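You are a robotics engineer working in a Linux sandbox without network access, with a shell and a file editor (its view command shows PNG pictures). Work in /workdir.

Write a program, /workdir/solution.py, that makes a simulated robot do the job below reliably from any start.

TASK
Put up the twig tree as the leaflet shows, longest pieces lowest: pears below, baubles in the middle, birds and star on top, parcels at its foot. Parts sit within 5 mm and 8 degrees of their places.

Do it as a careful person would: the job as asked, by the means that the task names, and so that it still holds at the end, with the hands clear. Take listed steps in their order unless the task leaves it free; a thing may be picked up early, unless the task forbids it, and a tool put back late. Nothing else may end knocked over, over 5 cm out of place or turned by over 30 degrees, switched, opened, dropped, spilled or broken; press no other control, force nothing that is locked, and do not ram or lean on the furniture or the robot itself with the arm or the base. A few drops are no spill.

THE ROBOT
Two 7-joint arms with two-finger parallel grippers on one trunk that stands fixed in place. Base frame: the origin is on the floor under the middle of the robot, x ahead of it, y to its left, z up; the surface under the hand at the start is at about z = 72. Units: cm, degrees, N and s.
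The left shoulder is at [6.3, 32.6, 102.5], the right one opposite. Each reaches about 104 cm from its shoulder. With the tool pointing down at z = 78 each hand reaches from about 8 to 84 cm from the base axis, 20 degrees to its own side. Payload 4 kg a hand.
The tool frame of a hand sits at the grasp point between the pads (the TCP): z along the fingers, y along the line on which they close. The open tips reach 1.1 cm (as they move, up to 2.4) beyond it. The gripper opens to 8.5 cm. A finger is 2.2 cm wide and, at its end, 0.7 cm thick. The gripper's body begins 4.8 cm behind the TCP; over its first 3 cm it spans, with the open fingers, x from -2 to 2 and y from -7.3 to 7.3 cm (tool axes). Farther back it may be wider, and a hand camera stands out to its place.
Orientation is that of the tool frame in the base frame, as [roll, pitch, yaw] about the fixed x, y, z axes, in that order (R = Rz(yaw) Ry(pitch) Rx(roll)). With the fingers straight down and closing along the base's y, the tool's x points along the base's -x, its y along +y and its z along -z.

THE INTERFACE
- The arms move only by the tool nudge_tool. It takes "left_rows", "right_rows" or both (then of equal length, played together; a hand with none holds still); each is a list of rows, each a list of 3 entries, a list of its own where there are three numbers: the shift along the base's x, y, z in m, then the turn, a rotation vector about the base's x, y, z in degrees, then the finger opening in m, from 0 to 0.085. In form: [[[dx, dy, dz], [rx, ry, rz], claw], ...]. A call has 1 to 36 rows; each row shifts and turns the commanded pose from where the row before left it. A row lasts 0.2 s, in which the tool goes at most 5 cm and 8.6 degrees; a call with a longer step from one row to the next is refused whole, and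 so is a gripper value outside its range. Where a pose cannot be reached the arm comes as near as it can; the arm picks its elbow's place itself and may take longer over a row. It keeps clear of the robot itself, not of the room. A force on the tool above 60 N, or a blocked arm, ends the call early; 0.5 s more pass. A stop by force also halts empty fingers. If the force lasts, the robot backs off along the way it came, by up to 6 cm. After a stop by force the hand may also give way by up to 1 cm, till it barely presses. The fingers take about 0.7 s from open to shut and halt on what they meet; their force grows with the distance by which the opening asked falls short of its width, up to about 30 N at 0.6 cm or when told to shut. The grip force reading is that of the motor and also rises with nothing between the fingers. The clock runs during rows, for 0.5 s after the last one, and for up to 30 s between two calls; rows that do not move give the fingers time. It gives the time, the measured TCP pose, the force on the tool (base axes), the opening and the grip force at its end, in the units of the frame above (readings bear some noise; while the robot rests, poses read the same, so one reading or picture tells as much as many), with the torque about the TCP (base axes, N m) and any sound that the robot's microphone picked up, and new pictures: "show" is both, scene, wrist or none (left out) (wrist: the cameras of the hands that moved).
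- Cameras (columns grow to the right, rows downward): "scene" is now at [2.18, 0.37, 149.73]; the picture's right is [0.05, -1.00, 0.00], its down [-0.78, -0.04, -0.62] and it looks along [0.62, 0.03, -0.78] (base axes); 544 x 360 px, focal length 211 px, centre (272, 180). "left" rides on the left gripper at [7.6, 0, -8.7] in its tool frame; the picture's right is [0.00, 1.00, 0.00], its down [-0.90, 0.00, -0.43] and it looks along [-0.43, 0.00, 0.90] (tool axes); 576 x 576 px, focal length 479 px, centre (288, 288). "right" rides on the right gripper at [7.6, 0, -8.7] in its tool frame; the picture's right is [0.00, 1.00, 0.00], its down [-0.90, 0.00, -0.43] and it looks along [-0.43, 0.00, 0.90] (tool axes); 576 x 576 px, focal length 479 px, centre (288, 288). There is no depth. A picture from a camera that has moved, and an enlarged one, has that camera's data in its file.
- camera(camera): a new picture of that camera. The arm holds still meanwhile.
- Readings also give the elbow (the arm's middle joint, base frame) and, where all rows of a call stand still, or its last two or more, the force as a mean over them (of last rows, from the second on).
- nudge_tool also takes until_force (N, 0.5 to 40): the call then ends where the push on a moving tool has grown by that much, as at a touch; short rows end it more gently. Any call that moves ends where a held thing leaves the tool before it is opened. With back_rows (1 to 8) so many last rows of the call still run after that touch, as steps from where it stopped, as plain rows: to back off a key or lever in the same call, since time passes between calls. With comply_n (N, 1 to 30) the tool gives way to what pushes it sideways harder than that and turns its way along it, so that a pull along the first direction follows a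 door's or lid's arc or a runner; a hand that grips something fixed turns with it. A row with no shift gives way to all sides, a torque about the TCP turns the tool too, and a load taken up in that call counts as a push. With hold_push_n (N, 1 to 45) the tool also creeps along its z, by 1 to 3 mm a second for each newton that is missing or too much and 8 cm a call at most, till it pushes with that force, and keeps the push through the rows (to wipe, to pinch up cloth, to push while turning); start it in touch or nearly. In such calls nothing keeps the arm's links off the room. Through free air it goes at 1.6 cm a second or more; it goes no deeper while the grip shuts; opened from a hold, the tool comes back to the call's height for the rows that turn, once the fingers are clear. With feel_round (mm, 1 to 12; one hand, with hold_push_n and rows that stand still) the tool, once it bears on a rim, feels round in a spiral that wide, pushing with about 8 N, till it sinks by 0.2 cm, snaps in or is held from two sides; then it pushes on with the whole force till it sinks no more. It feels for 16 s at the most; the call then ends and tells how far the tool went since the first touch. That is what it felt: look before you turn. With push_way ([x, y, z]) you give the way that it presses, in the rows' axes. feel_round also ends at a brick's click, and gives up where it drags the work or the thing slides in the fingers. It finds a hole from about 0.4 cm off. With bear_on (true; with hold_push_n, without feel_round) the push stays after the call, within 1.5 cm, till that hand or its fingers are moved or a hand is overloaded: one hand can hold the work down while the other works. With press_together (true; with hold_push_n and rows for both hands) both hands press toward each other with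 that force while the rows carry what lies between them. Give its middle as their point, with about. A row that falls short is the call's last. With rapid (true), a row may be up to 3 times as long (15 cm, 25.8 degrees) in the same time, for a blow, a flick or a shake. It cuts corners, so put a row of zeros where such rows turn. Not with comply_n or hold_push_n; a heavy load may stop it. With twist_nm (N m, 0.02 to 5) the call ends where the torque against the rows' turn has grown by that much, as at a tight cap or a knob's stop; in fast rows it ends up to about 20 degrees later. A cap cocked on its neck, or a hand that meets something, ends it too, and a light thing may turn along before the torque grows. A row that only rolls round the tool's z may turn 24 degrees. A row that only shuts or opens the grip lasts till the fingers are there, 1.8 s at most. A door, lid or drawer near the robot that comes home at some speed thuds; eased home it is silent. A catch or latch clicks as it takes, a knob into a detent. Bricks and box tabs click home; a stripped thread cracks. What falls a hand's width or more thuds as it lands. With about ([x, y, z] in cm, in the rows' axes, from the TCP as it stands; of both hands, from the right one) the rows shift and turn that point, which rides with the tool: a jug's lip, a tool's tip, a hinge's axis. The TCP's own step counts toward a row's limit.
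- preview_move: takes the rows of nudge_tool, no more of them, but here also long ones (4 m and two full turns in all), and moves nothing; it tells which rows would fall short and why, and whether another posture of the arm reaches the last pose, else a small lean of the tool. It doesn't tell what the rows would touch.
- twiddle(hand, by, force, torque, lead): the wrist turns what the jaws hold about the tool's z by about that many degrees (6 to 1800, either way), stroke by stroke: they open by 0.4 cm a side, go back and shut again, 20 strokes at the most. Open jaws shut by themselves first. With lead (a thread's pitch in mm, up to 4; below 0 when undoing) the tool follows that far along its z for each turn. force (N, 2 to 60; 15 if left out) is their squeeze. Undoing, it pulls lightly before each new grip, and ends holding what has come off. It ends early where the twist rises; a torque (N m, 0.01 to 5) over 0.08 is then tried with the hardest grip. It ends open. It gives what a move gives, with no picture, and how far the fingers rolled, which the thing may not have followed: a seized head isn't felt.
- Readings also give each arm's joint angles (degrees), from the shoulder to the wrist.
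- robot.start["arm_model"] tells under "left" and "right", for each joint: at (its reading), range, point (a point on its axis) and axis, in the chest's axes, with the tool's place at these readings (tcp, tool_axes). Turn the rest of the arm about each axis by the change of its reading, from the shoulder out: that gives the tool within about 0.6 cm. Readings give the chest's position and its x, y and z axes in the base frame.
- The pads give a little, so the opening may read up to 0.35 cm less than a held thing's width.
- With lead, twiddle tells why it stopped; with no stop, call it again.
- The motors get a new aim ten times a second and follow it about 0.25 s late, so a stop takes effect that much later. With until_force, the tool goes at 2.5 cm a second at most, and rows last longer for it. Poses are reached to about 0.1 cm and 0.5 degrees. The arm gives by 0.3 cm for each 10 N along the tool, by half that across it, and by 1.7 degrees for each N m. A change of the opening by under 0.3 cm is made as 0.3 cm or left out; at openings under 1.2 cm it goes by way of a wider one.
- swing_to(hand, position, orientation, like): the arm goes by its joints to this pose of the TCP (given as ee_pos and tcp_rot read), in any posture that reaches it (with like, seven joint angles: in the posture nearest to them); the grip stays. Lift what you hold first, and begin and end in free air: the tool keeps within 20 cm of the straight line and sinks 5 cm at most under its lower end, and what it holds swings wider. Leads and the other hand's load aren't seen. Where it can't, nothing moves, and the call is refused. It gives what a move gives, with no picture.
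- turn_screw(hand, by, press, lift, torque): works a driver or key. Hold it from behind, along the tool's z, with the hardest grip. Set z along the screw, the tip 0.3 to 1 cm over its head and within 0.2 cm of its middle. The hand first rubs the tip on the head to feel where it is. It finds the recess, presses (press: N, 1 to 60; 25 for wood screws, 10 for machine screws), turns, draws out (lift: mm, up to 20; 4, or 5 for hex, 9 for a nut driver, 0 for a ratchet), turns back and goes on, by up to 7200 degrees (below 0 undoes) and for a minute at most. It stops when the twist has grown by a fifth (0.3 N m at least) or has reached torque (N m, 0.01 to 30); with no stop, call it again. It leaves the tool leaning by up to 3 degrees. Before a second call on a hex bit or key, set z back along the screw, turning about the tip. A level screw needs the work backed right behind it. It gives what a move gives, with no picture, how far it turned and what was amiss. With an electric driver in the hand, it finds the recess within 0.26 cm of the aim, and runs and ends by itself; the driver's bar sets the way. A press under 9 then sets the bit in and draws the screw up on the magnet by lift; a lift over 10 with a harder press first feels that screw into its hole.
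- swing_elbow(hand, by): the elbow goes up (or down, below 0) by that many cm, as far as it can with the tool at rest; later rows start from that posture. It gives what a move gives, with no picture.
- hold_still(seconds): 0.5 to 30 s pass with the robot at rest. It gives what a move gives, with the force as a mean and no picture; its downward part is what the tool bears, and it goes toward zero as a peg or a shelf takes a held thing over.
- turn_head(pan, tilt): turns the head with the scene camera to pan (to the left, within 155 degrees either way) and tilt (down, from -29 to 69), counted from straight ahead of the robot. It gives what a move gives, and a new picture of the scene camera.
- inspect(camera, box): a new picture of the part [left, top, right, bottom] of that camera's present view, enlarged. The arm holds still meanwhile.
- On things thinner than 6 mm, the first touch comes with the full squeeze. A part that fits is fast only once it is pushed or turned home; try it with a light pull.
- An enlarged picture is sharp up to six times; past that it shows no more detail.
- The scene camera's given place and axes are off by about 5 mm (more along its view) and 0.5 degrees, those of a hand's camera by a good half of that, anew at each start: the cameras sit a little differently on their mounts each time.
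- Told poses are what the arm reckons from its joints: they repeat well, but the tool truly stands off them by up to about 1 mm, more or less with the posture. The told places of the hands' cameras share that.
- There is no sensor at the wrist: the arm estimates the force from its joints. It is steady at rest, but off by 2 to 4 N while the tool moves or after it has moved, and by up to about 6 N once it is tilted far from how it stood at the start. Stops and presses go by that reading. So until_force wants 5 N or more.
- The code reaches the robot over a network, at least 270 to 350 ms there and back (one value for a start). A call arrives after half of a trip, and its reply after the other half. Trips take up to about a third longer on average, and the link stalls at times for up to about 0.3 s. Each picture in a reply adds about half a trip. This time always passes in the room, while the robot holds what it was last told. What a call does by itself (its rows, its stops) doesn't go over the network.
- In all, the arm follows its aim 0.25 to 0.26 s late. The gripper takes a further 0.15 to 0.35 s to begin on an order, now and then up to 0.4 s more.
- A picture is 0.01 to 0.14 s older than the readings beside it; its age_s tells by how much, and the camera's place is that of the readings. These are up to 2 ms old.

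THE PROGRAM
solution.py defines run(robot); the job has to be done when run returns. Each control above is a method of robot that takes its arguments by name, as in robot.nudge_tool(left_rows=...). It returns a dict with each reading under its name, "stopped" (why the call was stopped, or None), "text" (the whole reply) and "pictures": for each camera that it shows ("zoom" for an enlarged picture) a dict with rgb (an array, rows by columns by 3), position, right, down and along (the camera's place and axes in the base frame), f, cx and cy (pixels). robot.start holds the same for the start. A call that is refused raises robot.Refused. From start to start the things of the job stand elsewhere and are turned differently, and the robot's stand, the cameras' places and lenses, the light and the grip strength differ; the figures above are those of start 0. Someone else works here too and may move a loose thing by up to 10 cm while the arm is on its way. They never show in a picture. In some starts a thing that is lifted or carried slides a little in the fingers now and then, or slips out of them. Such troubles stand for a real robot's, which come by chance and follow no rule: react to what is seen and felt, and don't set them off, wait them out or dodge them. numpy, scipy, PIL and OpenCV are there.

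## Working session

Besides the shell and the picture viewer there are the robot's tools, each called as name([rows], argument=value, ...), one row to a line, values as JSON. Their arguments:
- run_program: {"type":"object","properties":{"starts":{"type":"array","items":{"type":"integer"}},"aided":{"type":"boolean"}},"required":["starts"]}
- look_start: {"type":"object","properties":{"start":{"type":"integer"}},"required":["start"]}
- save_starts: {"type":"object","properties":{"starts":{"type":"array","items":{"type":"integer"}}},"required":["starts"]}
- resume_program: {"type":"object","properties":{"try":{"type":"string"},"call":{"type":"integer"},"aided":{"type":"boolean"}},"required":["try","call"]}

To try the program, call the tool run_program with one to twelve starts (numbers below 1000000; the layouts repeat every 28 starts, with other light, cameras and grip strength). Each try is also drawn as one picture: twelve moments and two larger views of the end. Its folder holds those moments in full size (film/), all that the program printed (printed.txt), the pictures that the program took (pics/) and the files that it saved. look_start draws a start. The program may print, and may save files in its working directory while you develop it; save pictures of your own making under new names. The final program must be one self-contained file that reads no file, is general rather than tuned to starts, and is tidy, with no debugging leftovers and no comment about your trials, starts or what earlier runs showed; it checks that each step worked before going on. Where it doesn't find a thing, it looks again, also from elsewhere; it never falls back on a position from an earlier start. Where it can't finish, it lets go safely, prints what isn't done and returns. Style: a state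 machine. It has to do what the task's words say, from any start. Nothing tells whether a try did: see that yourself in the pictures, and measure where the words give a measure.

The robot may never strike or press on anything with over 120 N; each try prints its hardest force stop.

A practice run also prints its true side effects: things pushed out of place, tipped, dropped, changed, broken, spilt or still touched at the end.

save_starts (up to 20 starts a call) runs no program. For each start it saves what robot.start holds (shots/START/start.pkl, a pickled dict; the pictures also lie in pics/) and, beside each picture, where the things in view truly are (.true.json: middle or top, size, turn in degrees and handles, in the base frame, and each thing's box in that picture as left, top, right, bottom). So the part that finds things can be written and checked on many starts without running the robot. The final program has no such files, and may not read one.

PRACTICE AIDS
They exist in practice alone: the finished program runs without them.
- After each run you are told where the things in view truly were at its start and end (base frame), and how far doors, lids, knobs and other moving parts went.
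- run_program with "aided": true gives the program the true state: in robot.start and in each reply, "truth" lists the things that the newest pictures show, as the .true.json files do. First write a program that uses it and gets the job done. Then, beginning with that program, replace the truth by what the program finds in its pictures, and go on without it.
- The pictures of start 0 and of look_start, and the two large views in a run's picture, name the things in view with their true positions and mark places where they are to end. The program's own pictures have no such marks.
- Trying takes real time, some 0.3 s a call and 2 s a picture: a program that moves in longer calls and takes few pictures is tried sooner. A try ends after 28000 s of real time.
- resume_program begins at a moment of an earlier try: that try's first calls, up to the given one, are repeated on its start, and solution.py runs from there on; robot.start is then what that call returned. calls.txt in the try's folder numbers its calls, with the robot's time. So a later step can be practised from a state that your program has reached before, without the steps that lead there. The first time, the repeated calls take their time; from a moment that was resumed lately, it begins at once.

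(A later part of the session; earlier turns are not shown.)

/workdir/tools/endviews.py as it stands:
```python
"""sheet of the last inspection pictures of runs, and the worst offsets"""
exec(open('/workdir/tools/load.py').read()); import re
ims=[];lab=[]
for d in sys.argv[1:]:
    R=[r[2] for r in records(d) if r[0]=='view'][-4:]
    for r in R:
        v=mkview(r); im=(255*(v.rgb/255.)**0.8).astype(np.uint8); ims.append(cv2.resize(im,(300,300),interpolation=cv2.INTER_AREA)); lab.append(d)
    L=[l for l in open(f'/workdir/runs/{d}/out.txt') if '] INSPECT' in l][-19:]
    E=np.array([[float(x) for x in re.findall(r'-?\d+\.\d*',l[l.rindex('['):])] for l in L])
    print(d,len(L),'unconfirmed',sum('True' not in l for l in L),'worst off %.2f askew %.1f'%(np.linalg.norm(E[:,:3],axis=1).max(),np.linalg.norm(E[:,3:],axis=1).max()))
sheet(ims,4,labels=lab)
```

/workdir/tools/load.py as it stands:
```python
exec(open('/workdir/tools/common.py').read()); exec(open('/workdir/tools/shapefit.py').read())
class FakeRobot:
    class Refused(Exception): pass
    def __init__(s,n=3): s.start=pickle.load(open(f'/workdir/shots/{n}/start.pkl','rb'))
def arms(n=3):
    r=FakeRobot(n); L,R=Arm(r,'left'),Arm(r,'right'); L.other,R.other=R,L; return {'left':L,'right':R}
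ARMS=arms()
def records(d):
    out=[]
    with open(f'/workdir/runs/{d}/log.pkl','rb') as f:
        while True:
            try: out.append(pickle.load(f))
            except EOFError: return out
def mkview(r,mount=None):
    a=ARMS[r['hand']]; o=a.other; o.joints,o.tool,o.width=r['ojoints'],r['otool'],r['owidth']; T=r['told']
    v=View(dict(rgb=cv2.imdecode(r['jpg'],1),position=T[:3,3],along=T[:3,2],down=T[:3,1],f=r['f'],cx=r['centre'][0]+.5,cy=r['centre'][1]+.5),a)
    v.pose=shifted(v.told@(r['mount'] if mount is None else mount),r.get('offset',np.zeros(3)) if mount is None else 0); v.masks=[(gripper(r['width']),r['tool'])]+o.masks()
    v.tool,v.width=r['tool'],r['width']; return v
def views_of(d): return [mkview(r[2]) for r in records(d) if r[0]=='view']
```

run_program(starts=[56,57,58,59,60,61,62,63,66,67,68,70])

```text
start 56: the program ran to its end; ended at 1177 s after 566 calls; force stops 0; side effects: none; picture: runs/022_start56/film.png
truly, at the start (base frame, cm): tree base middle [64.8, 12.7, 74.6], turned -92.0 degrees; tiny parcel middle [53.6, -21.6, 73.2], turned 170.0 degrees; tiny parcel middle [48.6, -27.9, 73.2], turned -141.0 degrees; tiny parcel middle [48.5, -0.5, 73.2], turned -41.0 degrees; long trunk piece middle [72.3, 2.7, 73.0], turned 25.0 degrees; long branch middle [57.8, 28.0, 73.1], turned -173.0 degrees; tree pear middle [68.6, -17.8, 73.9], turned 125.0 degrees; long branch middle [70.7, 53.4, 73.1], turned 63.0 degrees; tree pear middle [69.5, -23.4, 73.9], turned -37.0 degrees; medium trunk piece middle [58.8, -5.7, 75.9], turned -86.0 degrees; medium branch middle [46.1, 14.8, 72.9], turned -110.0 degrees; tree bauble middle [85.5, -16.5, 73.2], turned -118.0 degrees; medium branch middle [83.6, 37.6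, 73.3], turned -156.0 degrees; tree bauble middle [74.8, -17.3, 73.2], turned 82.0 degrees; short trunk piece middle [66.1, -5.1, 75.2], turned -86.0 degrees; short branch middle [67.4, 27.8, 73.1], turned -58.0 degrees
truly, at the end (base frame, cm): tree base middle [47.2, 12.5, 74.6], turned -91.0 degrees; tiny parcel middle [44.3, 17.4, 74.6], turned 178.0 degrees; tiny parcel middle [41.6, 12.7, 74.6], turned -1.0 degrees; tiny parcel middle [44.1, 7.7, 74.6], turned 89.0 degrees; long trunk piece middle [47.2, 12.5, 79.6], turned -91.0 degrees; long branch middle [47.0, 6.4, 84.8], turned -91.0 degrees; tree pear middle [47.4, 22.6, 88.6], turned 65.0 degrees; long branch middle [47.3, 18.6, 84.8], turned 89.0 degrees; tree pear middle [46.9, 2.4, 88.6], turned -103.0 degrees; medium trunk piece middle [47.2, 12.5, 85.3], turned 179.0 degrees; medium branch middle [42.0, 12.6, 89.9], turned 179.0 degrees; tree bauble middle [55.4, 12.4, 92.9], turned -75.0 degrees; medium branch middle [52.3, 12.4, 89.9], turned -1.0 degrees; tree bauble middle [39.0, 12.7, 92.9], turned -131.0 degrees; short trunk piece middle [47.2, 12.5, 89.6], turned -91.0 degrees; short branch middle [47.2, 16.7, 93.5], turned 89.0 degrees
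The tree is up.

start 57: the program ran to its end; ended at 1185 s after 565 calls; force stops 0; side effects: none; picture: runs/022_start57/film.png
truly, at the start (base frame, cm): tree base middle [43.1, 7.2, 74.6], turned 158.0 degrees; tiny parcel middle [52.2, -31.7, 73.2], turned -6.0 degrees; tiny parcel middle [48.1, -41.6, 73.2], turned -179.0 degrees; tiny parcel middle [53.3, -23.0, 73.2], turned -100.0 degrees; long trunk piece middle [65.6, -15.6, 76.0], turned 177.0 degrees; long branch middle [36.1, 32.7, 73.1], turned -69.0 degrees; tree pear middle [61.4, -22.8, 73.9], turned -84.0 degrees; long branch middle [40.8, 23.6, 73.1], turned 167.0 degrees; tree pear middle [65.4, -30.8, 73.9], turned -170.0 degrees; medium trunk piece middle [42.4, -10.4, 75.3], turned 51.0 degrees; medium branch middle [71.2, 23.9, 75.7], turned -90.0 degrees; tree bauble middle [67.3, -24.4, 73.2], turned -73.0 degrees; medium branch middle [73.0, -1.2, 72.9], turned -134.0 degrees; tree bauble middle [73.1, -16.5, 73.2], turned -90.0 degrees; short trunk piece middle [60.1, -10.2, 75.2], turned -89.0 degrees; short branch middle [62.5, 21.8, 73.1], turned 68.0 degrees
truly, at the end (base frame, cm): tree base middle [43.1, 7.2, 74.6], turned 158.0 degrees; tiny parcel middle [48.7, 8.2, 74.6], turned 158.0 degrees; tiny parcel middle [45.2, 12.4, 74.6], turned -22.0 degrees; tiny parcel middle [39.8, 11.9, 74.6], turned 67.0 degrees; long trunk piece middle [43.1, 7.2, 79.6], turned 158.0 degrees; long branch middle [48.7, 4.9, 84.8], turned -22.0 degrees; tree pear middle [33.7, 11.1, 88.6], turned 93.0 degrees; long branch middle [37.4, 9.6, 84.8], turned 158.0 degrees; tree pear middle [52.4, 3.3, 88.6], turned -117.0 degrees; medium trunk piece middle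 [43.1, 7.3, 85.3], turned -113.0 degrees; medium branch middle [45.1, 12.0, 89.9], turned 67.0 degrees; tree bauble middle [46.2, 14.8, 92.9], turned -88.0 degrees; medium branch middle [41.1, 2.5, 89.9], turned -113.0 degrees; tree bauble middle [40.0, -0.3, 92.9], turned 12.0 degrees; short trunk piece middle [43.1, 7.3, 89.6], turned -22.0 degrees; short branch middle [39.2, 8.9, 93.5], turned 158.0 degrees
The tree is up.

start 58: the program ran to its end; ended at 1179 s after 568 calls; force stops 0; side effects: none; picture: runs/022_start58/film.png
truly, at the start (base frame, cm): tree base middle [58.3, -1.0, 74.6], turned -85.0 degrees; tiny parcel middle [48.6, -28.5, 73.2], turned -73.0 degrees; tiny parcel middle [37.8, -27.8, 73.2], turned 55.0 degrees; tiny parcel middle [54.2, -24.2, 73.2], turned -94.0 degrees; long trunk piece middle [66.7, -16.0, 76.6], turned -92.0 degrees; long branch middle [66.7, 15.0, 73.1], turned -74.0 degrees; tree pear middle [66.3, -22.8, 73.9], turned -27.0 degrees; long branch middle [42.4, 5.7, 73.1], turned 130.0 degrees; tree pear middle [63.6, -29.2, 73.9], turned 44.0 degrees; medium trunk piece middle [52.0, -15.5, 75.9], turned -92.0 degrees; medium branch middle [81.2, 33.2, 72.9], turned 9.0 degrees; tree bauble middle [71.4, -26.3, 73.2], turned -82.0 degrees; medium branch middle [58.5, 41.7, 73.3], turned 13.0 degrees; tree bauble middle [84.9, -29.5, 73.2], turned -51.0 degrees; short trunk piece middle [59.3, -15.7, 75.2], turned -92.0 degrees; short branch middle [43.0, -11.7, 73.1], turned 159.0 degrees
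truly, at the end (base frame, cm): tree base middle [58.3, -1.0, 74.6], turned -85.0 degrees; tiny parcel middle [55.0, 3.5, 74.6], turned 94.0 degrees; tiny parcel middle [52.8, -1.5, 74.6], turned -86.0 degrees; tiny parcel middle [55.7, -6.0, 74.6], turned -175.0 degrees; long trunk piece middle [58.3, -1.0, 79.6], turned 95.0 degrees; long branch middle [58.8, -7.1, 84.8], turned -85.0 degrees; tree pear middle [57.6, 9.2, 88.6], turned -39.0 degrees; long branch middle [57.8, 5.0, 84.8], turned 95.0 degrees; tree pear middle [59.1, -11.1, 88.6], turned 161.0 degrees; medium trunk piece middle [58.3, -1.0, 85.3], turned -176.0 degrees; medium branch middle [63.5, -0.7, 89.9], turned 4.0 degrees; tree bauble middle [66.5, -0.4, 92.9], turned -164.0 degrees; medium branch middle [53.2, -1.4, 89.9], turned -176.0 degrees; tree bauble middle [50.2, -1.5, 92.9], turned 48.0 degrees; short trunk piece middle [58.3, -1.0, 89.6], turned -86.0 degrees; short branch middle [58.6, -5.2, 93.5], turned -86.0 degrees
The tree is up.

start 59: the program ran to its end; ended at 1350 s after 583 calls; force stops 0; side effects: none; picture: runs/022_start59/film.png
truly, at the start (base frame, cm): tree base middle [47.3, -8.0, 74.6], turned -3.0 degrees; tiny parcel middle [43.7, -24.0, 73.2], turned 123.0 degrees; tiny parcel middle [68.4, -53.2, 73.2], turned -160.0 degrees; tiny parcel middle [54.7, -34.9, 73.2], turned 168.0 degrees; long trunk piece middle [71.9, -25.5, 76.6], turned -90.0 degrees; long branch middle [54.6, 5.3, 73.1], turned -15.0 degrees; tree pear middle [69.3, -36.5, 73.9], turned -101.0 degrees; long branch middle [55.6, 26.3, 73.1], turned 94.0 degrees; tree pear middle [70.3, -45.0, 73.9], turned 135.0 degrees; medium trunk piece middle [51.2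, -26.6, 75.3], turned -91.0 degrees; medium branch middle [77.1, 5.1, 72.9], turned 57.0 degrees; tree bauble middle [80.0, -31.5, 73.2], turned -86.0 degrees; medium branch middle [57.5, -14.4, 73.3], turned 83.0 degrees; tree bauble middle [85.8, -40.7, 73.2], turned -58.0 degrees; short trunk piece middle [72.8, -15.1, 74.6], turned -20.0 degrees; short branch middle [43.6, 2.6, 73.1], turned -70.0 degrees
truly, at the end (base frame, cm): tree base middle [47.3, -8.0, 74.6], turned -3.0 degrees; tiny parcel middle [42.3, -10.8, 74.6], turned 177.0 degrees; tiny parcel middle [47.0, -13.6, 74.6], turned 177.0 degrees; tiny parcel middle [51.9, -11.2, 74.6], turned -3.0 degrees; long trunk piece middle [47.3, -8.0, 79.6], turned -3.0 degrees; long branch middle [41.2, -7.7, 84.8], turned 177.0 degrees; tree pear middle [37.2, -7.5, 88.6], turned 69.0 degrees; long branch middle [53.4, -8.3, 84.8], turned -3.0 degrees; tree pear middle [57.4, -8.5, 88.6], turned 27.0 degrees; medium trunk piece middle [47.3, -8.0, 85.3], turned -93.0 degrees; medium branch middle [47.5, -2.9, 89.9], turned 87.0 degrees; tree bauble middle [47.7, 0.2, 92.9], turned -147.0 degrees; medium branch middle [47.0, -13.1, 89.9], turned -93.0 degrees; tree bauble middle [46.9, -16.2, 92.9], turned 17.0 degrees; short trunk piece middle [47.3, -8.0, 89.6], turned -3.0 degrees; short branch middle [43.1, -7.8, 93.5], turned 178.0 degrees
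The tree is up.

start 60: the program ran to its end; ended at 1282 s after 578 calls; force stops 0; side effects: none; picture: runs/022_start60/film.png
truly, at the start (base frame, cm): tree base middle [67.4, 5.3, 74.6], turned -87.0 degrees; tiny parcel middle [68.1, -25.0, 73.2], turned 162.0 degrees; tiny parcel middle [44.2, -32.0, 73.2], turned -169.0 degrees; tiny parcel middle [56.9, -26.1, 73.2], turned -117.0 degrees; long trunk piece middle [59.6, -10.8, 76.6], turned -88.0 degrees; long branch middle [70.4, 36.8, 73.1], turned -119.0 degrees; tree pear middle [77.4, -17.5, 73.9], turned 120.0 degrees; long branch middle [46.6, 2.9, 73.1], turned -180.0 degrees; tree pear middle [55.4, -37.3, 73.9], turned 68.0 degrees; medium trunk piece middle [41.0, -14.3, 75.3], turned 24.0 degrees; medium branch middle [49.5, 14.8, 73.3], turned 16.0 degrees; tree bauble middle [69.6, -19.5, 73.2], turned -71.0 degrees; medium branch middle [79.4, -4.6, 72.9], turned 51.0 degrees; tree bauble middle [71.2, -30.8, 73.2], turned -58.0 degrees; short trunk piece middle [52.2, -11.1, 75.2], turned -88.0 degrees; short branch middle [47.6, 26.4, 73.1], turned -128.0 degrees
truly, at the end (base frame, cm): tree base middle [55.9, 3.6, 74.6], turned -84.0 degrees; tiny parcel middle [52.4, 8.1, 74.6], turned 96.0 degrees; tiny parcel middle [50.4, 3.1, 74.6], turned 96.0 degrees; tiny parcel middle [53.4, -1.4, 74.6], turned 6.0 degrees; long trunk piece middle [55.9, 3.6, 79.6], turned 96.0 degrees; long branch middle [55.3, 9.7, 84.8], turned 96.0 degrees; tree pear middle [54.9, 13.7, 88.6], turned 44.0 degrees; long branch middle [56.6, -2.4, 84.8], turned -84.0 degrees; tree pear middle [57.0, -6.4, 88.6], turned -107.0 degrees; medium trunk piece middle [55.9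, 3.6, 85.3], turned 6.0 degrees; medium branch middle [61.0, 4.2, 89.9], turned 6.0 degrees; tree bauble middle [47.8, 2.8, 92.9], turned 108.0 degrees; medium branch middle [50.8, 3.1, 89.9], turned -174.0 degrees; tree bauble middle [64.1, 4.6, 92.9], turned -114.0 degrees; short trunk piece middle [55.9, 3.6, 89.6], turned -84.0 degrees; short branch middle [55.5, 7.8, 93.5], turned 96.0 degrees
The tree is up.

start 61: the program ran to its end; ended at 1493 s after 636 calls; force stops 0; side effects: none; picture: runs/022_start61/film.png
truly, at the start (base frame, cm): tree base middle [67.9, 3.3, 74.6], turned 34.0 degrees; tiny parcel middle [39.2, -24.2, 73.2], turned -77.0 degrees; tiny parcel middle [48.4, -30.0, 73.2], turned -100.0 degrees; tiny parcel middle [52.7, -24.1, 73.2], turned -179.0 degrees; long trunk piece middle [72.3, -16.1, 76.6], turned -91.0 degrees; long branch middle [71.7, 34.4, 73.1], turned 78.0 degrees; tree pear middle [70.9, -26.6, 73.9], turned -154.0 degrees; long branch middle [65.3, 37.5, 73.1], turned -100.0 degrees; tree pear middle [74.9, -40.4, 73.9], turned -24.0 degrees; medium trunk piece middle [43.7, -10.4, 75.3], turned 62.0 degrees; medium branch middle [53.4, 2.5, 72.9], turned -98.0 degrees; tree bauble middle [76.3, -27.5, 73.2], turned -95.0 degrees; medium branch middle [79.7, 18.9, 73.0], turned -6.0 degrees; tree bauble middle [77.5, -34.5, 73.2], turned -71.0 degrees; short trunk piece middle [52.0, -9.2, 74.6], turned -179.0 degrees; short branch middle [82.8, 24.8, 73.3], turned -117.0 degrees
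truly, at the end (base frame, cm): tree base middle [55.3, 3.3, 74.6], turned 37.0 degrees; tiny parcel middle [53.3, -2.0, 74.6], turned 127.0 degrees; tiny parcel middle [58.8, -1.1, 74.6], turned -143.0 degrees; tiny parcel middle [61.0, 3.8, 74.6], turned 128.0 degrees; long trunk piece middle [55.3, 3.3, 79.6], turned -143.0 degrees; long branch middle [60.2, 7.0, 84.8], turned 37.0 degrees; tree pear middle [63.4, 9.4, 88.6], turned 113.0 degrees; long branch middle [50.5, -0.4, 84.8], turned -143.0 degrees; tree pear middle [47.3, -2.8, 88.6], turned 72.0 degrees; medium trunk piece middle [55.3, 3.3, 85.3], turned 127.0 degrees; medium branch middle [52.2, 7.4, 89.9], turned 127.0 degrees; tree bauble middle [60.3, -3.2, 92.9], turned 6.0 degrees; medium branch middle [58.4, -0.8, 89.9], turned -53.0 degrees; tree bauble middle [50.4, 9.8, 92.9], turned -80.0 degrees; short trunk piece middle [55.3, 3.3, 89.6], turned -143.0 degrees; short branch middle [51.9, 0.8, 93.5], turned -143.0 degrees
The tree is up.

start 62: the program ran to its end; ended at 1334 s after 606 calls; force stops 0; side effects: none; picture: runs/022_start62/film.png
truly, at the start (base frame, cm): tree base middle [64.6, 3.4, 74.6], turned 114.0 degrees; tiny parcel middle [48.4, -31.4, 73.2], turned -121.0 degrees; tiny parcel middle [41.5, -33.8, 73.2], turned -24.0 degrees; tiny parcel middle [42.0, -14.5, 73.2], turned -57.0 degrees; long trunk piece middle [68.3, -15.3, 76.6], turned -98.0 degrees; long branch middle [45.2, -6.0, 73.1], turned -77.0 degrees; tree pear middle [62.1, -26.7, 73.9], turned -77.0 degrees; long branch middle [83.8, 36.3, 73.1], turned 11.0 degrees; tree pear middle [65.6, -33.2, 73.9], turned -92.0 degrees; medium trunk piece middle [53.7, -13.4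, 75.9], turned -98.0 degrees; medium branch middle [70.6, 34.8, 73.3], turned -171.0 degrees; tree bauble middle [73.7, -25.0, 73.2], turned -117.0 degrees; medium branch middle [59.9, 18.4, 72.9], turned -19.0 degrees; tree bauble middle [85.6, -33.7, 73.2], turned -105.0 degrees; short trunk piece middle [61.0, -14.4, 75.2], turned -98.0 degrees; short branch middle [82.3, 24.1, 73.1], turned -25.0 degrees
truly, at the end (base frame, cm): tree base middle [57.5, 1.8, 74.6], turned 121.0 degrees; tiny parcel middle [62.6, -0.7, 74.6], turned -149.0 degrees; tiny parcel middle [62.3, 4.7, 74.6], turned 31.0 degrees; tiny parcel middle [57.6, 7.5, 74.6], turned -59.0 degrees; long trunk piece middle [57.5, 1.8, 79.6], turned -59.0 degrees; long branch middle [54.4, 7.0, 84.8], turned 121.0 degrees; tree pear middle [52.3, 10.5, 88.6], turned 80.0 degrees; long branch middle [60.7, -3.4, 84.8], turned -59.0 degrees; tree pear middle [62.8, -6.8, 88.6], turned 61.0 degrees; medium trunk piece middle [57.5, 1.8, 85.3], turned -149.0 degrees; medium branch middle [53.1, -0.8, 89.9], turned -149.0 degrees; tree bauble middle [64.5, 6.0, 92.9], turned -96.0 degrees; medium branch middle [62.0, 4.5, 89.9], turned 31.0 degrees; tree bauble middle [50.5, -2.3, 92.9], turned 9.0 degrees; short trunk piece middle [57.6, 1.9, 89.6], turned -59.0 degrees; short branch middle [55.4, 5.4, 93.5], turned 121.0 degrees
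Not in place: short trunk piece.

start 63: the program ran to its end; ended at 1219 s after 569 calls; force stops 0; side effects: none; picture: runs/022_start63/film.png
truly, at the start (base frame, cm): tree base middle [70.9, -6.0, 74.6], turned -87.0 degrees; tiny parcel middle [62.6, -32.7, 73.2], turned -58.0 degrees; tiny parcel middle [51.9, -39.8, 73.2], turned -80.0 degrees; tiny parcel middle [50.8, -27.9, 73.2], turned 16.0 degrees; long trunk piece middle [76.9, -20.5, 76.6], turned -90.0 degrees; long branch middle [49.9, 10.1, 73.1], turned -48.0 degrees; tree pear middle [77.6, -29.4, 73.9], turned 8.0 degrees; long branch middle [53.3, -4.2, 73.1], turned 171.0 degrees; tree pear middle [76.2, -34.5, 73.9], turned 26.0 degrees; medium trunk piece middle [51.4, -12.2, 75.3], turned -96.0 degrees; medium branch middle [100.5, 24.7, 73.3], turned -74.0 degrees; tree bauble middle [87.8, -29.6, 73.2], turned 4.0 degrees; medium branch middle [71.7, 30.6, 72.9], turned -8.0 degrees; tree bauble middle [90.9, -40.5, 73.2], turned 162.0 degrees; short trunk piece middle [69.5, -20.5, 75.2], turned -90.0 degrees; short branch middle [69.6, 5.9, 73.1], turned -11.0 degrees
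truly, at the end (base frame, cm): tree base middle [53.9, -6.1, 74.6], turned -90.0 degrees; tiny parcel middle [50.9, -1.4, 74.6], turned -90.0 degrees; tiny parcel middle [48.3, -6.1, 74.6], turned 90.0 degrees; tiny parcel middle [50.9, -10.9, 74.6], turned -90.0 degrees; long trunk piece middle [53.9, -6.1, 79.6], turned -90.0 degrees; long branch middle [53.8, 0.0, 84.8], turned 90.0 degrees; tree pear middle [53.9, 4.0, 88.6], turned -46.0 degrees; long branch middle [53.9, -12.2, 84.8], turned -90.0 degrees; tree pear middle [53.9, -16.2, 88.6], turned 26.0 degrees; medium trunk piece middle [53.9, -6.1, 85.3], turned 1.0 degrees; medium branch middle [48.7, -6.2, 89.9], turned -179.0 degrees; tree bauble middle [62.0, -5.9, 92.9], turned 66.0 degrees; medium branch middle [59.0, -6.0, 89.9], turned 1.0 degrees; tree bauble middle [45.7, -6.2, 92.9], turned -120.0 degrees; short trunk piece middle [53.9, -6.1, 89.6], turned 91.0 degrees; short branch middle [53.8, -1.9, 93.5], turned 91.0 degrees
The tree is up.

start 66: the program ran to its end; ended at 1328 s after 610 calls; force stops 0; side effects: none; picture: runs/022_start66/film.png
truly, at the start (base frame, cm): tree base middle [61.3, 10.8, 74.6], turned -87.0 degrees; tiny parcel middle [55.0, -20.0, 73.2], turned -64.0 degrees; tiny parcel middle [50.2, -19.4, 73.2], turned 157.0 degrees; tiny parcel middle [44.3, -11.7, 73.2], turned -83.0 degrees; long trunk piece middle [60.9, -2.9, 76.6], turned -87.0 degrees; long branch middle [45.5, 17.3, 73.1], turned 45.0 degrees; tree pear middle [62.5, -14.5, 73.9], turned 157.0 degrees; long branch middle [34.1, 24.2, 73.1], turned 19.0 degrees; tree pear middle [66.6, -21.4, 73.9], turned -20.0 degrees; medium trunk piece middle [46.2,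 -3.6, 75.9], turned -87.0 degrees; medium branch middle [79.7, 37.7, 72.9], turned 120.0 degrees; tree bauble middle [69.4, -14.8, 73.2], turned -122.0 degrees; medium branch middle [56.5, 44.3, 72.9], turned -112.0 degrees; tree bauble middle [82.3, -21.0, 73.2], turned -80.0 degrees; short trunk piece middle [53.5, -3.2, 75.2], turned -87.0 degrees; short branch middle [71.0, 22.3, 73.1], turned -37.0 degrees
truly, at the end (base frame, cm): tree base middle [47.7, 10.9, 74.6], turned -88.0 degrees; tiny parcel middle [44.5, 15.6, 74.6], turned -179.0 degrees; tiny parcel middle [42.1, 10.8, 74.6], turned -178.0 degrees; tiny parcel middle [44.9, 6.0, 74.6], turned -88.0 degrees; long trunk piece middle [47.7, 10.9, 79.6], turned -88.0 degrees; long branch middle [48.0, 4.8, 84.8], turned -88.0 degrees; tree pear middle [47.3, 21.0, 88.6], turned 154.0 degrees; long branch middle [47.4, 17.0, 84.8], turned 92.0 degrees; tree pear middle [48.1, 0.8, 88.6], turned -96.0 degrees; medium trunk piece middle [47.7, 10.9, 85.3], turned -177.0 degrees; medium branch middle [52.9, 11.1, 89.9], turned 3.0 degrees; tree bauble middle [55.9, 11.4, 92.9], turned -137.0 degrees; medium branch middle [42.6, 10.7, 89.9], turned -177.0 degrees; tree bauble middle [39.6, 10.6, 92.9], turned -15.0 degrees; short trunk piece middle [47.7, 10.9, 89.6], turned -87.0 degrees; short branch middle [47.5, 15.1, 93.5], turned 93.0 degrees
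The tree is up.

start 67: the program ran to its end; ended at 1283 s after 588 calls; force stops 0; side effects: none; picture: runs/022_start67/film.png
truly, at the start (base frame, cm): tree base middle [69.1, 9.3, 74.6], turned -6.0 degrees; tiny parcel middle [40.1, -9.7, 73.2], turned 102.0 degrees; tiny parcel middle [40.6, -18.3, 73.2], turned 70.0 degrees; tiny parcel middle [52.2, -20.7, 73.2], turned -53.0 degrees; long trunk piece middle [72.3, -8.5, 76.6], turned -101.0 degrees; long branch middle [65.0, 42.6, 73.1], turned 83.0 degrees; tree pear middle [69.4, -22.0, 73.9], turned -44.0 degrees; long branch middle [54.6, 39.8, 73.1], turned 173.0 degrees; tree pear middle [75.3, -32.9, 73.9], turned -67.0 degrees; medium trunk piece middle [49.1, -6.8, 75.3], turned -78.0 degrees; medium branch middle [72.4, 37.1, 73.2], turned 148.0 degrees; tree bauble middle [81.1, -20.7, 73.2], turned 80.0 degrees; medium branch middle [50.6, 16.6, 72.9], turned -133.0 degrees; tree bauble middle [88.1, -24.5, 73.2], turned -109.0 degrees; short trunk piece middle [65.1, -7.2, 75.2], turned -101.0 degrees; short branch middle [46.7, 11.4, 73.1], turned -170.0 degrees
truly, at the end (base frame, cm): tree base middle [50.4, 9.3, 74.6], turned -3.0 degrees; tiny parcel middle [45.4, 6.5, 74.6], turned 87.0 degrees; tiny parcel middle [50.0, 3.6, 74.6], turned 176.0 degrees; tiny parcel middle [55.0, 6.0, 74.6], turned 177.0 degrees; long trunk piece middle [50.4, 9.3, 79.6], turned 177.0 degrees; long branch middle [44.3, 9.6, 84.8], turned 177.0 degrees; tree pear middle [60.4, 8.7, 88.6], turned 101.0 degrees; long branch middle [56.5, 8.9, 84.8], turned -3.0 degrees; tree pear middle [40.3, 9.9, 88.6], turned 41.0 degrees; medium trunk piece middle [50.4, 9.3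, 85.3], turned -94.0 degrees; medium branch middle [50.7, 14.4, 89.9], turned 86.0 degrees; tree bauble middle [49.8, 1.1, 92.9], turned 53.0 degrees; medium branch middle [50.0, 4.1, 89.9], turned -94.0 degrees; tree bauble middle [50.9, 17.4, 92.9], turned -136.0 degrees; short trunk piece middle [50.4, 9.3, 89.6], turned -4.0 degrees; short branch middle [54.6, 9.0, 93.5], turned -4.0 degrees
The tree is up.

start 68: the program ran to its end; ended at 1294 s after 603 calls; force stops 0; side effects: none; picture: runs/022_start68/film.png
truly, at the start (base frame, cm): tree base middle [58.4, 5.7, 74.6], turned -92.0 degrees; tiny parcel middle [31.8, -17.1, 73.2], turned 29.0 degrees; tiny parcel middle [42.2, -33.9, 73.2], turned -89.0 degrees; tiny parcel middle [37.4, -8.3, 73.2], turned 124.0 degrees; long trunk piece middle [66.0, -14.7, 76.0], turned 176.0 degrees; long branch middle [58.6, 36.6, 74.4], turned -129.0 degrees; tree pear middle [58.5, -23.5, 73.9], turned -95.0 degrees; long branch middle [49.4, 34.7, 74.4], turned -105.0 degrees; tree pear middle [67.5, -31.0, 73.9], turned 20.0 degrees; medium trunk piece middle [43.4, -1.4, 75.3], turned 12.0 degrees; medium branch middle [36.7, 4.5, 73.3], turned -132.0 degrees; tree bauble middle [76.8, -20.6, 73.2], turned -91.0 degrees; medium branch middle [74.1, 28.6, 72.9], turned -22.0 degrees; tree bauble middle [69.7, -23.1, 73.2], turned -100.0 degrees; short trunk piece middle [59.5, -10.5, 75.2], turned -90.0 degrees; short branch middle [68.6, 17.6, 73.1], turned -38.0 degrees
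truly, at the end (base frame, cm): tree base middle [54.9, 4.3, 74.6], turned -90.0 degrees; tiny parcel middle [51.9, 9.1, 74.6], turned 90.0 degrees; tiny parcel middle [49.3, 4.3, 74.6], turned 90.0 degrees; tiny parcel middle [51.9, -0.6, 74.6], turned -179.0 degrees; long trunk piece middle [54.9, 4.3, 79.6], turned -90.0 degrees; long branch middle [54.9, 10.4, 84.8], turned 90.0 degrees; tree pear middle [54.9, -5.8, 88.6], turned 112.0 degrees; long branch middle [54.9, -1.8, 84.8], turned -90.0 degrees; tree pear middle [54.8, 14.4, 88.6], turned -138.0 degrees; medium trunk piece middle [54.9, 4.3, 85.3], turned 180.0 degrees; medium branch middle [60.1, 4.3, 89.9], turned 0.0 degrees; tree bauble middle [63.1, 4.3, 92.9], turned -62.0 degrees; medium branch middle [49.8, 4.3, 89.9], turned 180.0 degrees; tree bauble middle [46.8, 4.3, 92.9], turned -68.0 degrees; short trunk piece middle [54.9, 4.3, 89.6], turned 90.0 degrees; short branch middle [54.9, 8.5, 93.5], turned 90.0 degrees
The tree is up.

start 70: the program ran to its end; ended at 1618 s after 774 calls; force stops 0; side effects: none; picture: runs/022_start70/film.png
truly, at the start (base frame, cm): tree base middle [72.3, 6.1, 74.6], turned -6.0 degrees; tiny parcel middle [59.2, -34.2, 73.2], turned 101.0 degrees; tiny parcel middle [45.1, -19.8, 73.2], turned 48.0 degrees; tiny parcel middle [64.3, -25.4, 73.2], turned -99.0 degrees; long trunk piece middle [71.6, -10.8, 76.6], turned -92.0 degrees; long branch middle [46.9, 21.9, 73.1], turned -18.0 degrees; tree pear middle [83.1, -20.0, 73.9], turned -61.0 degrees; long branch middle [57.4, 21.3, 73.1], turned 106.0 degrees; tree pear middle [71.6, -33.5, 73.9], turned 86.0 degrees; medium trunk piece middle [45.3, -10.4, 75.3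], turned 180.0 degrees; tree bauble middle [72.8, -25.4, 73.2], turned -72.0 degrees; medium branch middle [75.8, 26.7, 74.7], turned 92.0 degrees; tree bauble middle [86.9, -31.9, 73.2], turned 133.0 degrees; short trunk piece middle [64.2, -10.6, 75.2], turned -92.0 degrees; short branch middle [64.2, 46.0, 73.1], turned 124.0 degrees; tree bird middle [70.2, -17.7, 73.4], turned -86.0 degrees
truly, at the end (base frame, cm): tree base middle [55.1, 4.2, 74.6], turned -4.0 degrees; tiny parcel middle [50.2, 1.5, 74.6], turned 176.0 degrees; tiny parcel middle [54.8, -1.4, 74.6], turned 176.0 degrees; tiny parcel middle [59.7, 0.9, 74.6], turned -94.0 degrees; long trunk piece middle [55.1, 4.2, 79.6], turned 176.0 degrees; long branch middle [49.0, 4.6, 84.8], turned 176.0 degrees; tree pear middle [65.2, 3.4, 88.6], turned -41.0 degrees; long branch middle [61.2, 3.7, 84.8], turned -4.0 degrees; tree pear middle [45.0, 4.9, 88.6], turned 89.0 degrees; medium trunk piece middle [55.1, 4.2, 85.3], turned -94.0 degrees; medium branch middle [54.7, -0.9, 89.9], turned -95.0 degrees; tree bauble middle [54.5, -3.9, 92.9], turned -173.0 degrees; medium branch middle [55.5, 9.3, 89.9], turned 86.0 degrees; tree bauble middle [55.8, 12.3, 92.9], turned 100.0 degrees; short trunk piece middle [55.1, 4.2, 89.6], turned -5.0 degrees; short branch middle [59.3, 3.8, 93.5], turned -5.0 degrees
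The tree is up.
```

```bash
cd /workdir && for s in 56 57 58 59 60 61 62 63 66 67 68 70; do echo "== $s"; grep TROUBLE runs/022_start$s/out.txt | cut -c1-160; done; python3 tools/endviews.py 022_start56 022_start57 022_start58 022_start59 022_start60 022_start61
```

```text
== 56
== 57
[490 1019s r1268 c125] !! TROUBLE the bird is not where it was 
== 58
[513 1066s r1306 c107] !! TROUBLE the fingers missed the bird 
[516 1070s r1309 c108] !! TROUBLE the bird is not where it was 
== 59
[352 804s r1038 c101] !! TROUBLE the fingers missed the short branch 
[387 929s r1266 c169] !! TROUBLE a move was stopped: stopped in row 4 (right hand): the held thing left the tool; the commanded pose is now the measured one 
== 60
[108 247s r454 c57] !! TROUBLE the star is not where it was 
[137 334s r554 c74] !! TROUBLE the star is not where it was 
== 61
[103 245s r408 c50] !! TROUBLE the medium branch is not where it was 
[303 670s r846 c80] !! TROUBLE the medium branch is not where it was 
[404 943s r1261 c158] !! TROUBLE a move was stopped: stopped in row 6 (left hand): the held thing left the tool; the commanded pose is now the measured one 
== 62
== 63
== 66
[164 377s r519 c58] !! TROUBLE the fingers missed the red parcel 
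[168 385s r527 c59] !! TROUBLE the red parcel is not where it was 
[324 716s r870 c92] !! TROUBLE the medium branch is not where it was 
[328 733s r879 c92] !! TROUBLE the left elbow has swung the wrong way 
[334 756s r893 c93] !! TROUBLE the medium branch is not where it was 
== 67
[443 995s r1369 c176] !! TROUBLE the pear does not go in 
== 68
[188 411s r605 c65] !! TROUBLE the fingers missed the long branch 
[328 712s r929 c89] !! TROUBLE the medium branch is not where it was 
== 70
022_start56 19 unconfirmed 0 worst off 0.12 askew 2.1
022_start57 19 unconfirmed 0 worst off 0.13 askew 1.6
022_start58 19 unconfirmed 0 worst off 0.13 askew 1.8
022_start59 19 unconfirmed 0 worst off 0.22 askew 3.6
022_start60 19 unconfirmed 0 worst off 0.16 askew 1.9
022_start61 19 unconfirmed 0 worst off 0.14 askew 2.1
```

```bash
cd /workdir && cat src/j_job.py
```

```text
# ---------------------------------------------------------------------------
# The job, as a state machine.
# ---------------------------------------------------------------------------

State = enum.Enum("State", "PREPARE SURVEY CHOOSE EXAMINE MAKE_ROOM MOVE_BASE REARRANGE PICK_UP CARRY HAND_OVER "
                           "SEAT VERIFY PUT_DOWN RECOVER LOOK_AGAIN INSPECT FINISH DONE")
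MOST_TROUBLES, MOST_STATES, MOST_SURVEYS, MOST_SHIFTS = 40, 700, 5, 8
AWKWARD = 8.5


class Job:
    """Each state is a method that does its part and returns the next state. Trouble leads to RECOVER."""

    def __init__(self, robot):
        self.worker = Worker(robot)
        self.scene, self.planner, self.arms = self.worker.scene, self.worker.planner, self.worker.arms
        self.site = self.pick = self.step = self.exchange = self.trouble = self.suspect = None
        self.placed, self.views = None, []
        self.room_made = self.inspected = False
        self.stuck, self.unsure, self.turn_known = [], [], set()
        self.troubles = self.surveys = self.hauls = self.fumbles = 0
        self.shifts = collections.Counter()

    def run(self):
        state = State.PREPARE
        for count in itertools.count():
            if state is State.DONE:
                return
            if self.troubles > MOST_TROUBLES or count > MOST_STATES:
                state = State.FINISH
            DEV.log("==", state.name, self.step.kind.name if self.step else "")  #D
            try:
                state = getattr(self, state.name.lower())()
            except (Trouble, ValueError, LookupError) as trouble:
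                DEV.log("!! TROUBLE", trouble, "" if isinstance(trouble, Trouble) else traceback.format_exc())  #D
                self.troubles += 1
                self.trouble, state = trouble, State.DONE if state is State.FINISH else State.RECOVER

    @property
    def holder(self):
        return next((arm for arm in self.arms if arm.load), None)

    @property
    def tumbled(self):
        """The small parts that may lie otherwise than they seem to."""
        return [part for part in self.scene.loose if part.kind in SMALL and part not in self.turn_known]

    def prepare(self):
        """Takes the hands aside, where each camera has a look at its fingers."""
        for arm in self.arms:
            arm.swing(pose((40, 42 * arm.side, 100), DOWN))
        for arm in self.arms:
            arm.look_at_fingers()
        return State.SURVEY

    def survey(self):
        """Looks over the whole table."""
        if self.surveys >= MOST_SURVEYS:
            return State.FINISH
        self.surveys += 1
        views = self.worker.survey_views(self.surveys - 1)
        if not self.scene.base:
            self.worker.calibrate(views)
        self.worker.take_stock(views, *self.scene.table, least=PLAUSIBLE)
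        self.unsure = [part for part in self.scene.loose if part.merit < SURE]
        if not self.troubles:
            self.turn_known.update(part for part in self.scene.loose if part.upright and part.merit > SURE)
        return State.CHOOSE

    def choose(self):
        """Picks the next step of the leaflet and the part for it."""
        scene = self.scene
        if self.holder:
            return State.CARRY
        if not all(arm.fingers for arm in self.arms):
            return State.PREPARE
        if self.unsure:
            self.suspect = self.unsure.pop().centre
            return State.LOOK_AGAIN
        if self.room_made:
            scene.claim()
        if self.tumbled:
            return State.EXAMINE
        if not self.room_made:
            incomplete = self.surveys == 1 and self.worker.missing(PARTS + RACKS + [LEAFLET])
            return State.SURVEY if incomplete or not scene.base else State.MAKE_ROOM
        steps = scene.open_steps()
        if not steps:
            return State.FINISH if self.inspected else State.INSPECT
        options = [(self.planner.pick_for(part, step), step)
                   for step in steps for part in scene.loose if part.kind is step.kind]
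        if not options:
            return State.SURVEY
        self.pick, self.step = min(options, key=lambda option: option[0].cost)
        DEV.log("options", [round(float(o[0].cost), 1) for o in options])  #D
        return State.PICK_UP if self.pick.cost < AWKWARD else State.REARRANGE

    def examine(self):
        part = self.tumbled[0]
        self.turn_known.add(part)
        self.worker.examine(part)
        return State.CHOOSE

    def rearrange(self):
        """The next part lies badly: moves it, or what hems it in, to a better place."""
        scene, planner = self.scene, self.planner
        parts = [part for part in scene.loose if part.kind in [step.kind for step in scene.open_steps()]]
        movable = [part for part in parts if self.shifts[part.kind] < MOST_SHIFTS]
        pick = cheapest(map(planner.any_pick, movable))
        if np.isfinite(self.pick.cost) and (np.isinf(pick.cost) or self.pick.thing in self.shifts):
            return State.PICK_UP
        if np.isinf(pick.cost):
            near = [thing for part in parts for thing in planner.hemming(part) if not self.shifts[thing]]
            pick = cheapest(map(planner.any_pick, near))
        if np.isinf(pick.cost):
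            pick = cheapest(map(planner.makeshift_pick, movable))
        if np.isinf(pick.cost):
            self.suspect = parts[0].centre
            raise Trouble(f"the {parts[0].kind.name} cannot be gripped where it lies")
        return self.shift(pick)

    def shift(self, pick):
        self.pick, self.step = pick, None
        return State.PICK_UP

    def make_room(self):
        """Clears the way for the base to a site within easy reach, and takes away what the tree would shut in."""
        scene, planner = self.scene, self.planner
        self.site = planner.site(self.stuck) if self.hauls < 3 else scene.base.pose[:3, 3]
        DEV.log("site", self.site, scene.base.pose[:3, 3])  #D
        if np.linalg.norm(self.site - scene.base.pose[:3, 3]) > 1:
            in_the_way = planner.in_the_way(self.site)
            if not in_the_way:
                return State.MOVE_BASE
            pick = cheapest(planner.any_pick(part) for part in in_the_way if self.shifts[part] < 2)
            if np.isfinite(pick.cost):
                return self.shift(pick)
            self.stuck += in_the_way
            return State.MAKE_ROOM
        for part in scene.loose:
            to_come = scene.clouds_to_come(max(step.stage for step in scene.steps if step.kind is part.kind))
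            later = planner.any_pick(part, to_come).cost
            if later > 3 and self.shifts[part] < 2:
                pick = planner.any_pick(part)
                if pick.cost < later - 2:
                    return self.shift(pick)
        self.room_made = True
        return State.CHOOSE

    def move_base(self):
        pick = self.planner.haul(self.site)
        self.hauls += 1
        DEV.log("haul", pick.cost, pick.arm and pick.arm.name)  #D
        if np.isfinite(pick.cost) and self.worker.take(pick):
            self.worker.draw_base(pick.arm, self.site)
        return State.CHOOSE

    def pick_up(self):
        DEV.log("pick", self.pick.thing.kind.name, self.pick.thing.pose[:3, 3], round(float(self.pick.cost), 1), self.pick.arm.name, self.pick.hold.width, self.pick.hold.gape, (self.pick.thing.pose @ self.pick.hold.tool)[:3, 2])  #D
        if not self.worker.take(self.pick):
            return State.CHOOSE
        self.worker.lift(self.pick.arm)
        self.fumbles = 0
        return State.CARRY

    def carry(self):
        """Decides where the held part goes: to its place, to the other hand, or back onto the table."""
        arm = self.holder
        if not self.step or self.fumbles > 3 or self.step not in self.scene.open_steps():
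            return State.PUT_DOWN
        cost, hold = self.planner.berth(arm, self.step.place) if arm.hold.firm else (np.inf, None)
        if np.isfinite(cost):
            arm.hold = hold
            return State.SEAT
        self.exchange = self.planner.handing(arm, self.step)
        return State.HAND_OVER if np.isfinite(self.exchange.cost) else State.PUT_DOWN

    def hand_over(self):
        self.fumbles += 1
        self.worker.hand_over(self.holder, self.exchange)
        return State.CARRY

    def seat(self):
        self.fumbles += 2
        self.placed, self.inspected = self.holder.load, False
        self.views = self.worker.seat(self.holder, self.step)
        return State.VERIFY

    def verify(self):
        if not self.worker.sits_right(self.placed, self.step, self.views):
            raise Astray(self.placed)
        self.step.part, self.step.sound = self.placed, True
        return State.CHOOSE

    def put_down(self):
        self.shifts.update([self.holder.load, self.holder.load.kind])
        self.turn_known.discard(self.holder.load)
        self.worker.put_down(self.holder, self.site)
        return State.CHOOSE

    def recover(self):
        """Frees the hands, and works out what has to be looked for."""
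        worker, astray = self.worker, getattr(self.trouble, "thing", None)
        if astray:
            self.suspect = astray.centre
        for arm in self.arms:
            if arm.load:
                arm.grip(0)
            if arm.load and not arm.holds_on():
                self.suspect, arm.load = arm.tool[:3, 3], None
        if worker.aim:
            self.planner.failed.append(worker.aim)
            worker.back_off(worker.aim[0])
        if astray and len(self.scene.tree) > 1 and astray in self.scene.tree + [self.placed]:
            return State.INSPECT
        return State.CHOOSE if self.suspect is None else State.LOOK_AGAIN

    def look_again(self):
        """Looks closely at a part of the table, and then at the tree if it stands near."""
        centre, self.suspect = np.r_[self.suspect[:2], TABLE + 1], None
        if self.holder:
            self.worker.park(self.holder)
        self.worker.take_stock(self.worker.views_around(centre), centre[:2] - 16, centre[:2] + 16)
        near_tree = self.scene.base and np.linalg.norm(self.scene.base.centre - centre) < 16
        return State.INSPECT if near_tree and len(self.scene.tree) > 4 else State.CHOOSE

    def inspect(self):
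        self.suspect = None
        if self.holder:
            self.worker.park(self.holder)
        self.worker.inspect_tree()
        self.inspected = True
        return State.CHOOSE

    def finish(self):
        """Puts down what is still held, takes the hands away and tells what is not done."""
        for arm in self.arms:
            for _ in range(3):
                try:
                    if arm.load and arm.holds_on():
                        self.worker.put_down(arm, self.site)
                    self.worker.park(arm)
                    break
                except Trouble as trouble:
                    self.planner.failed.append(self.worker.aim)
                    print(f"The {arm.name} arm is not yet clear: {trouble}.")
        undone = [step.kind.name for step in self.scene.steps if not (step.part and step.sound)]
        print(f"Not in place: {', '.join(undone)}." if undone else "The tree is up.")
        return State.DONE


def run(robot):
    Job(robot).run()
```

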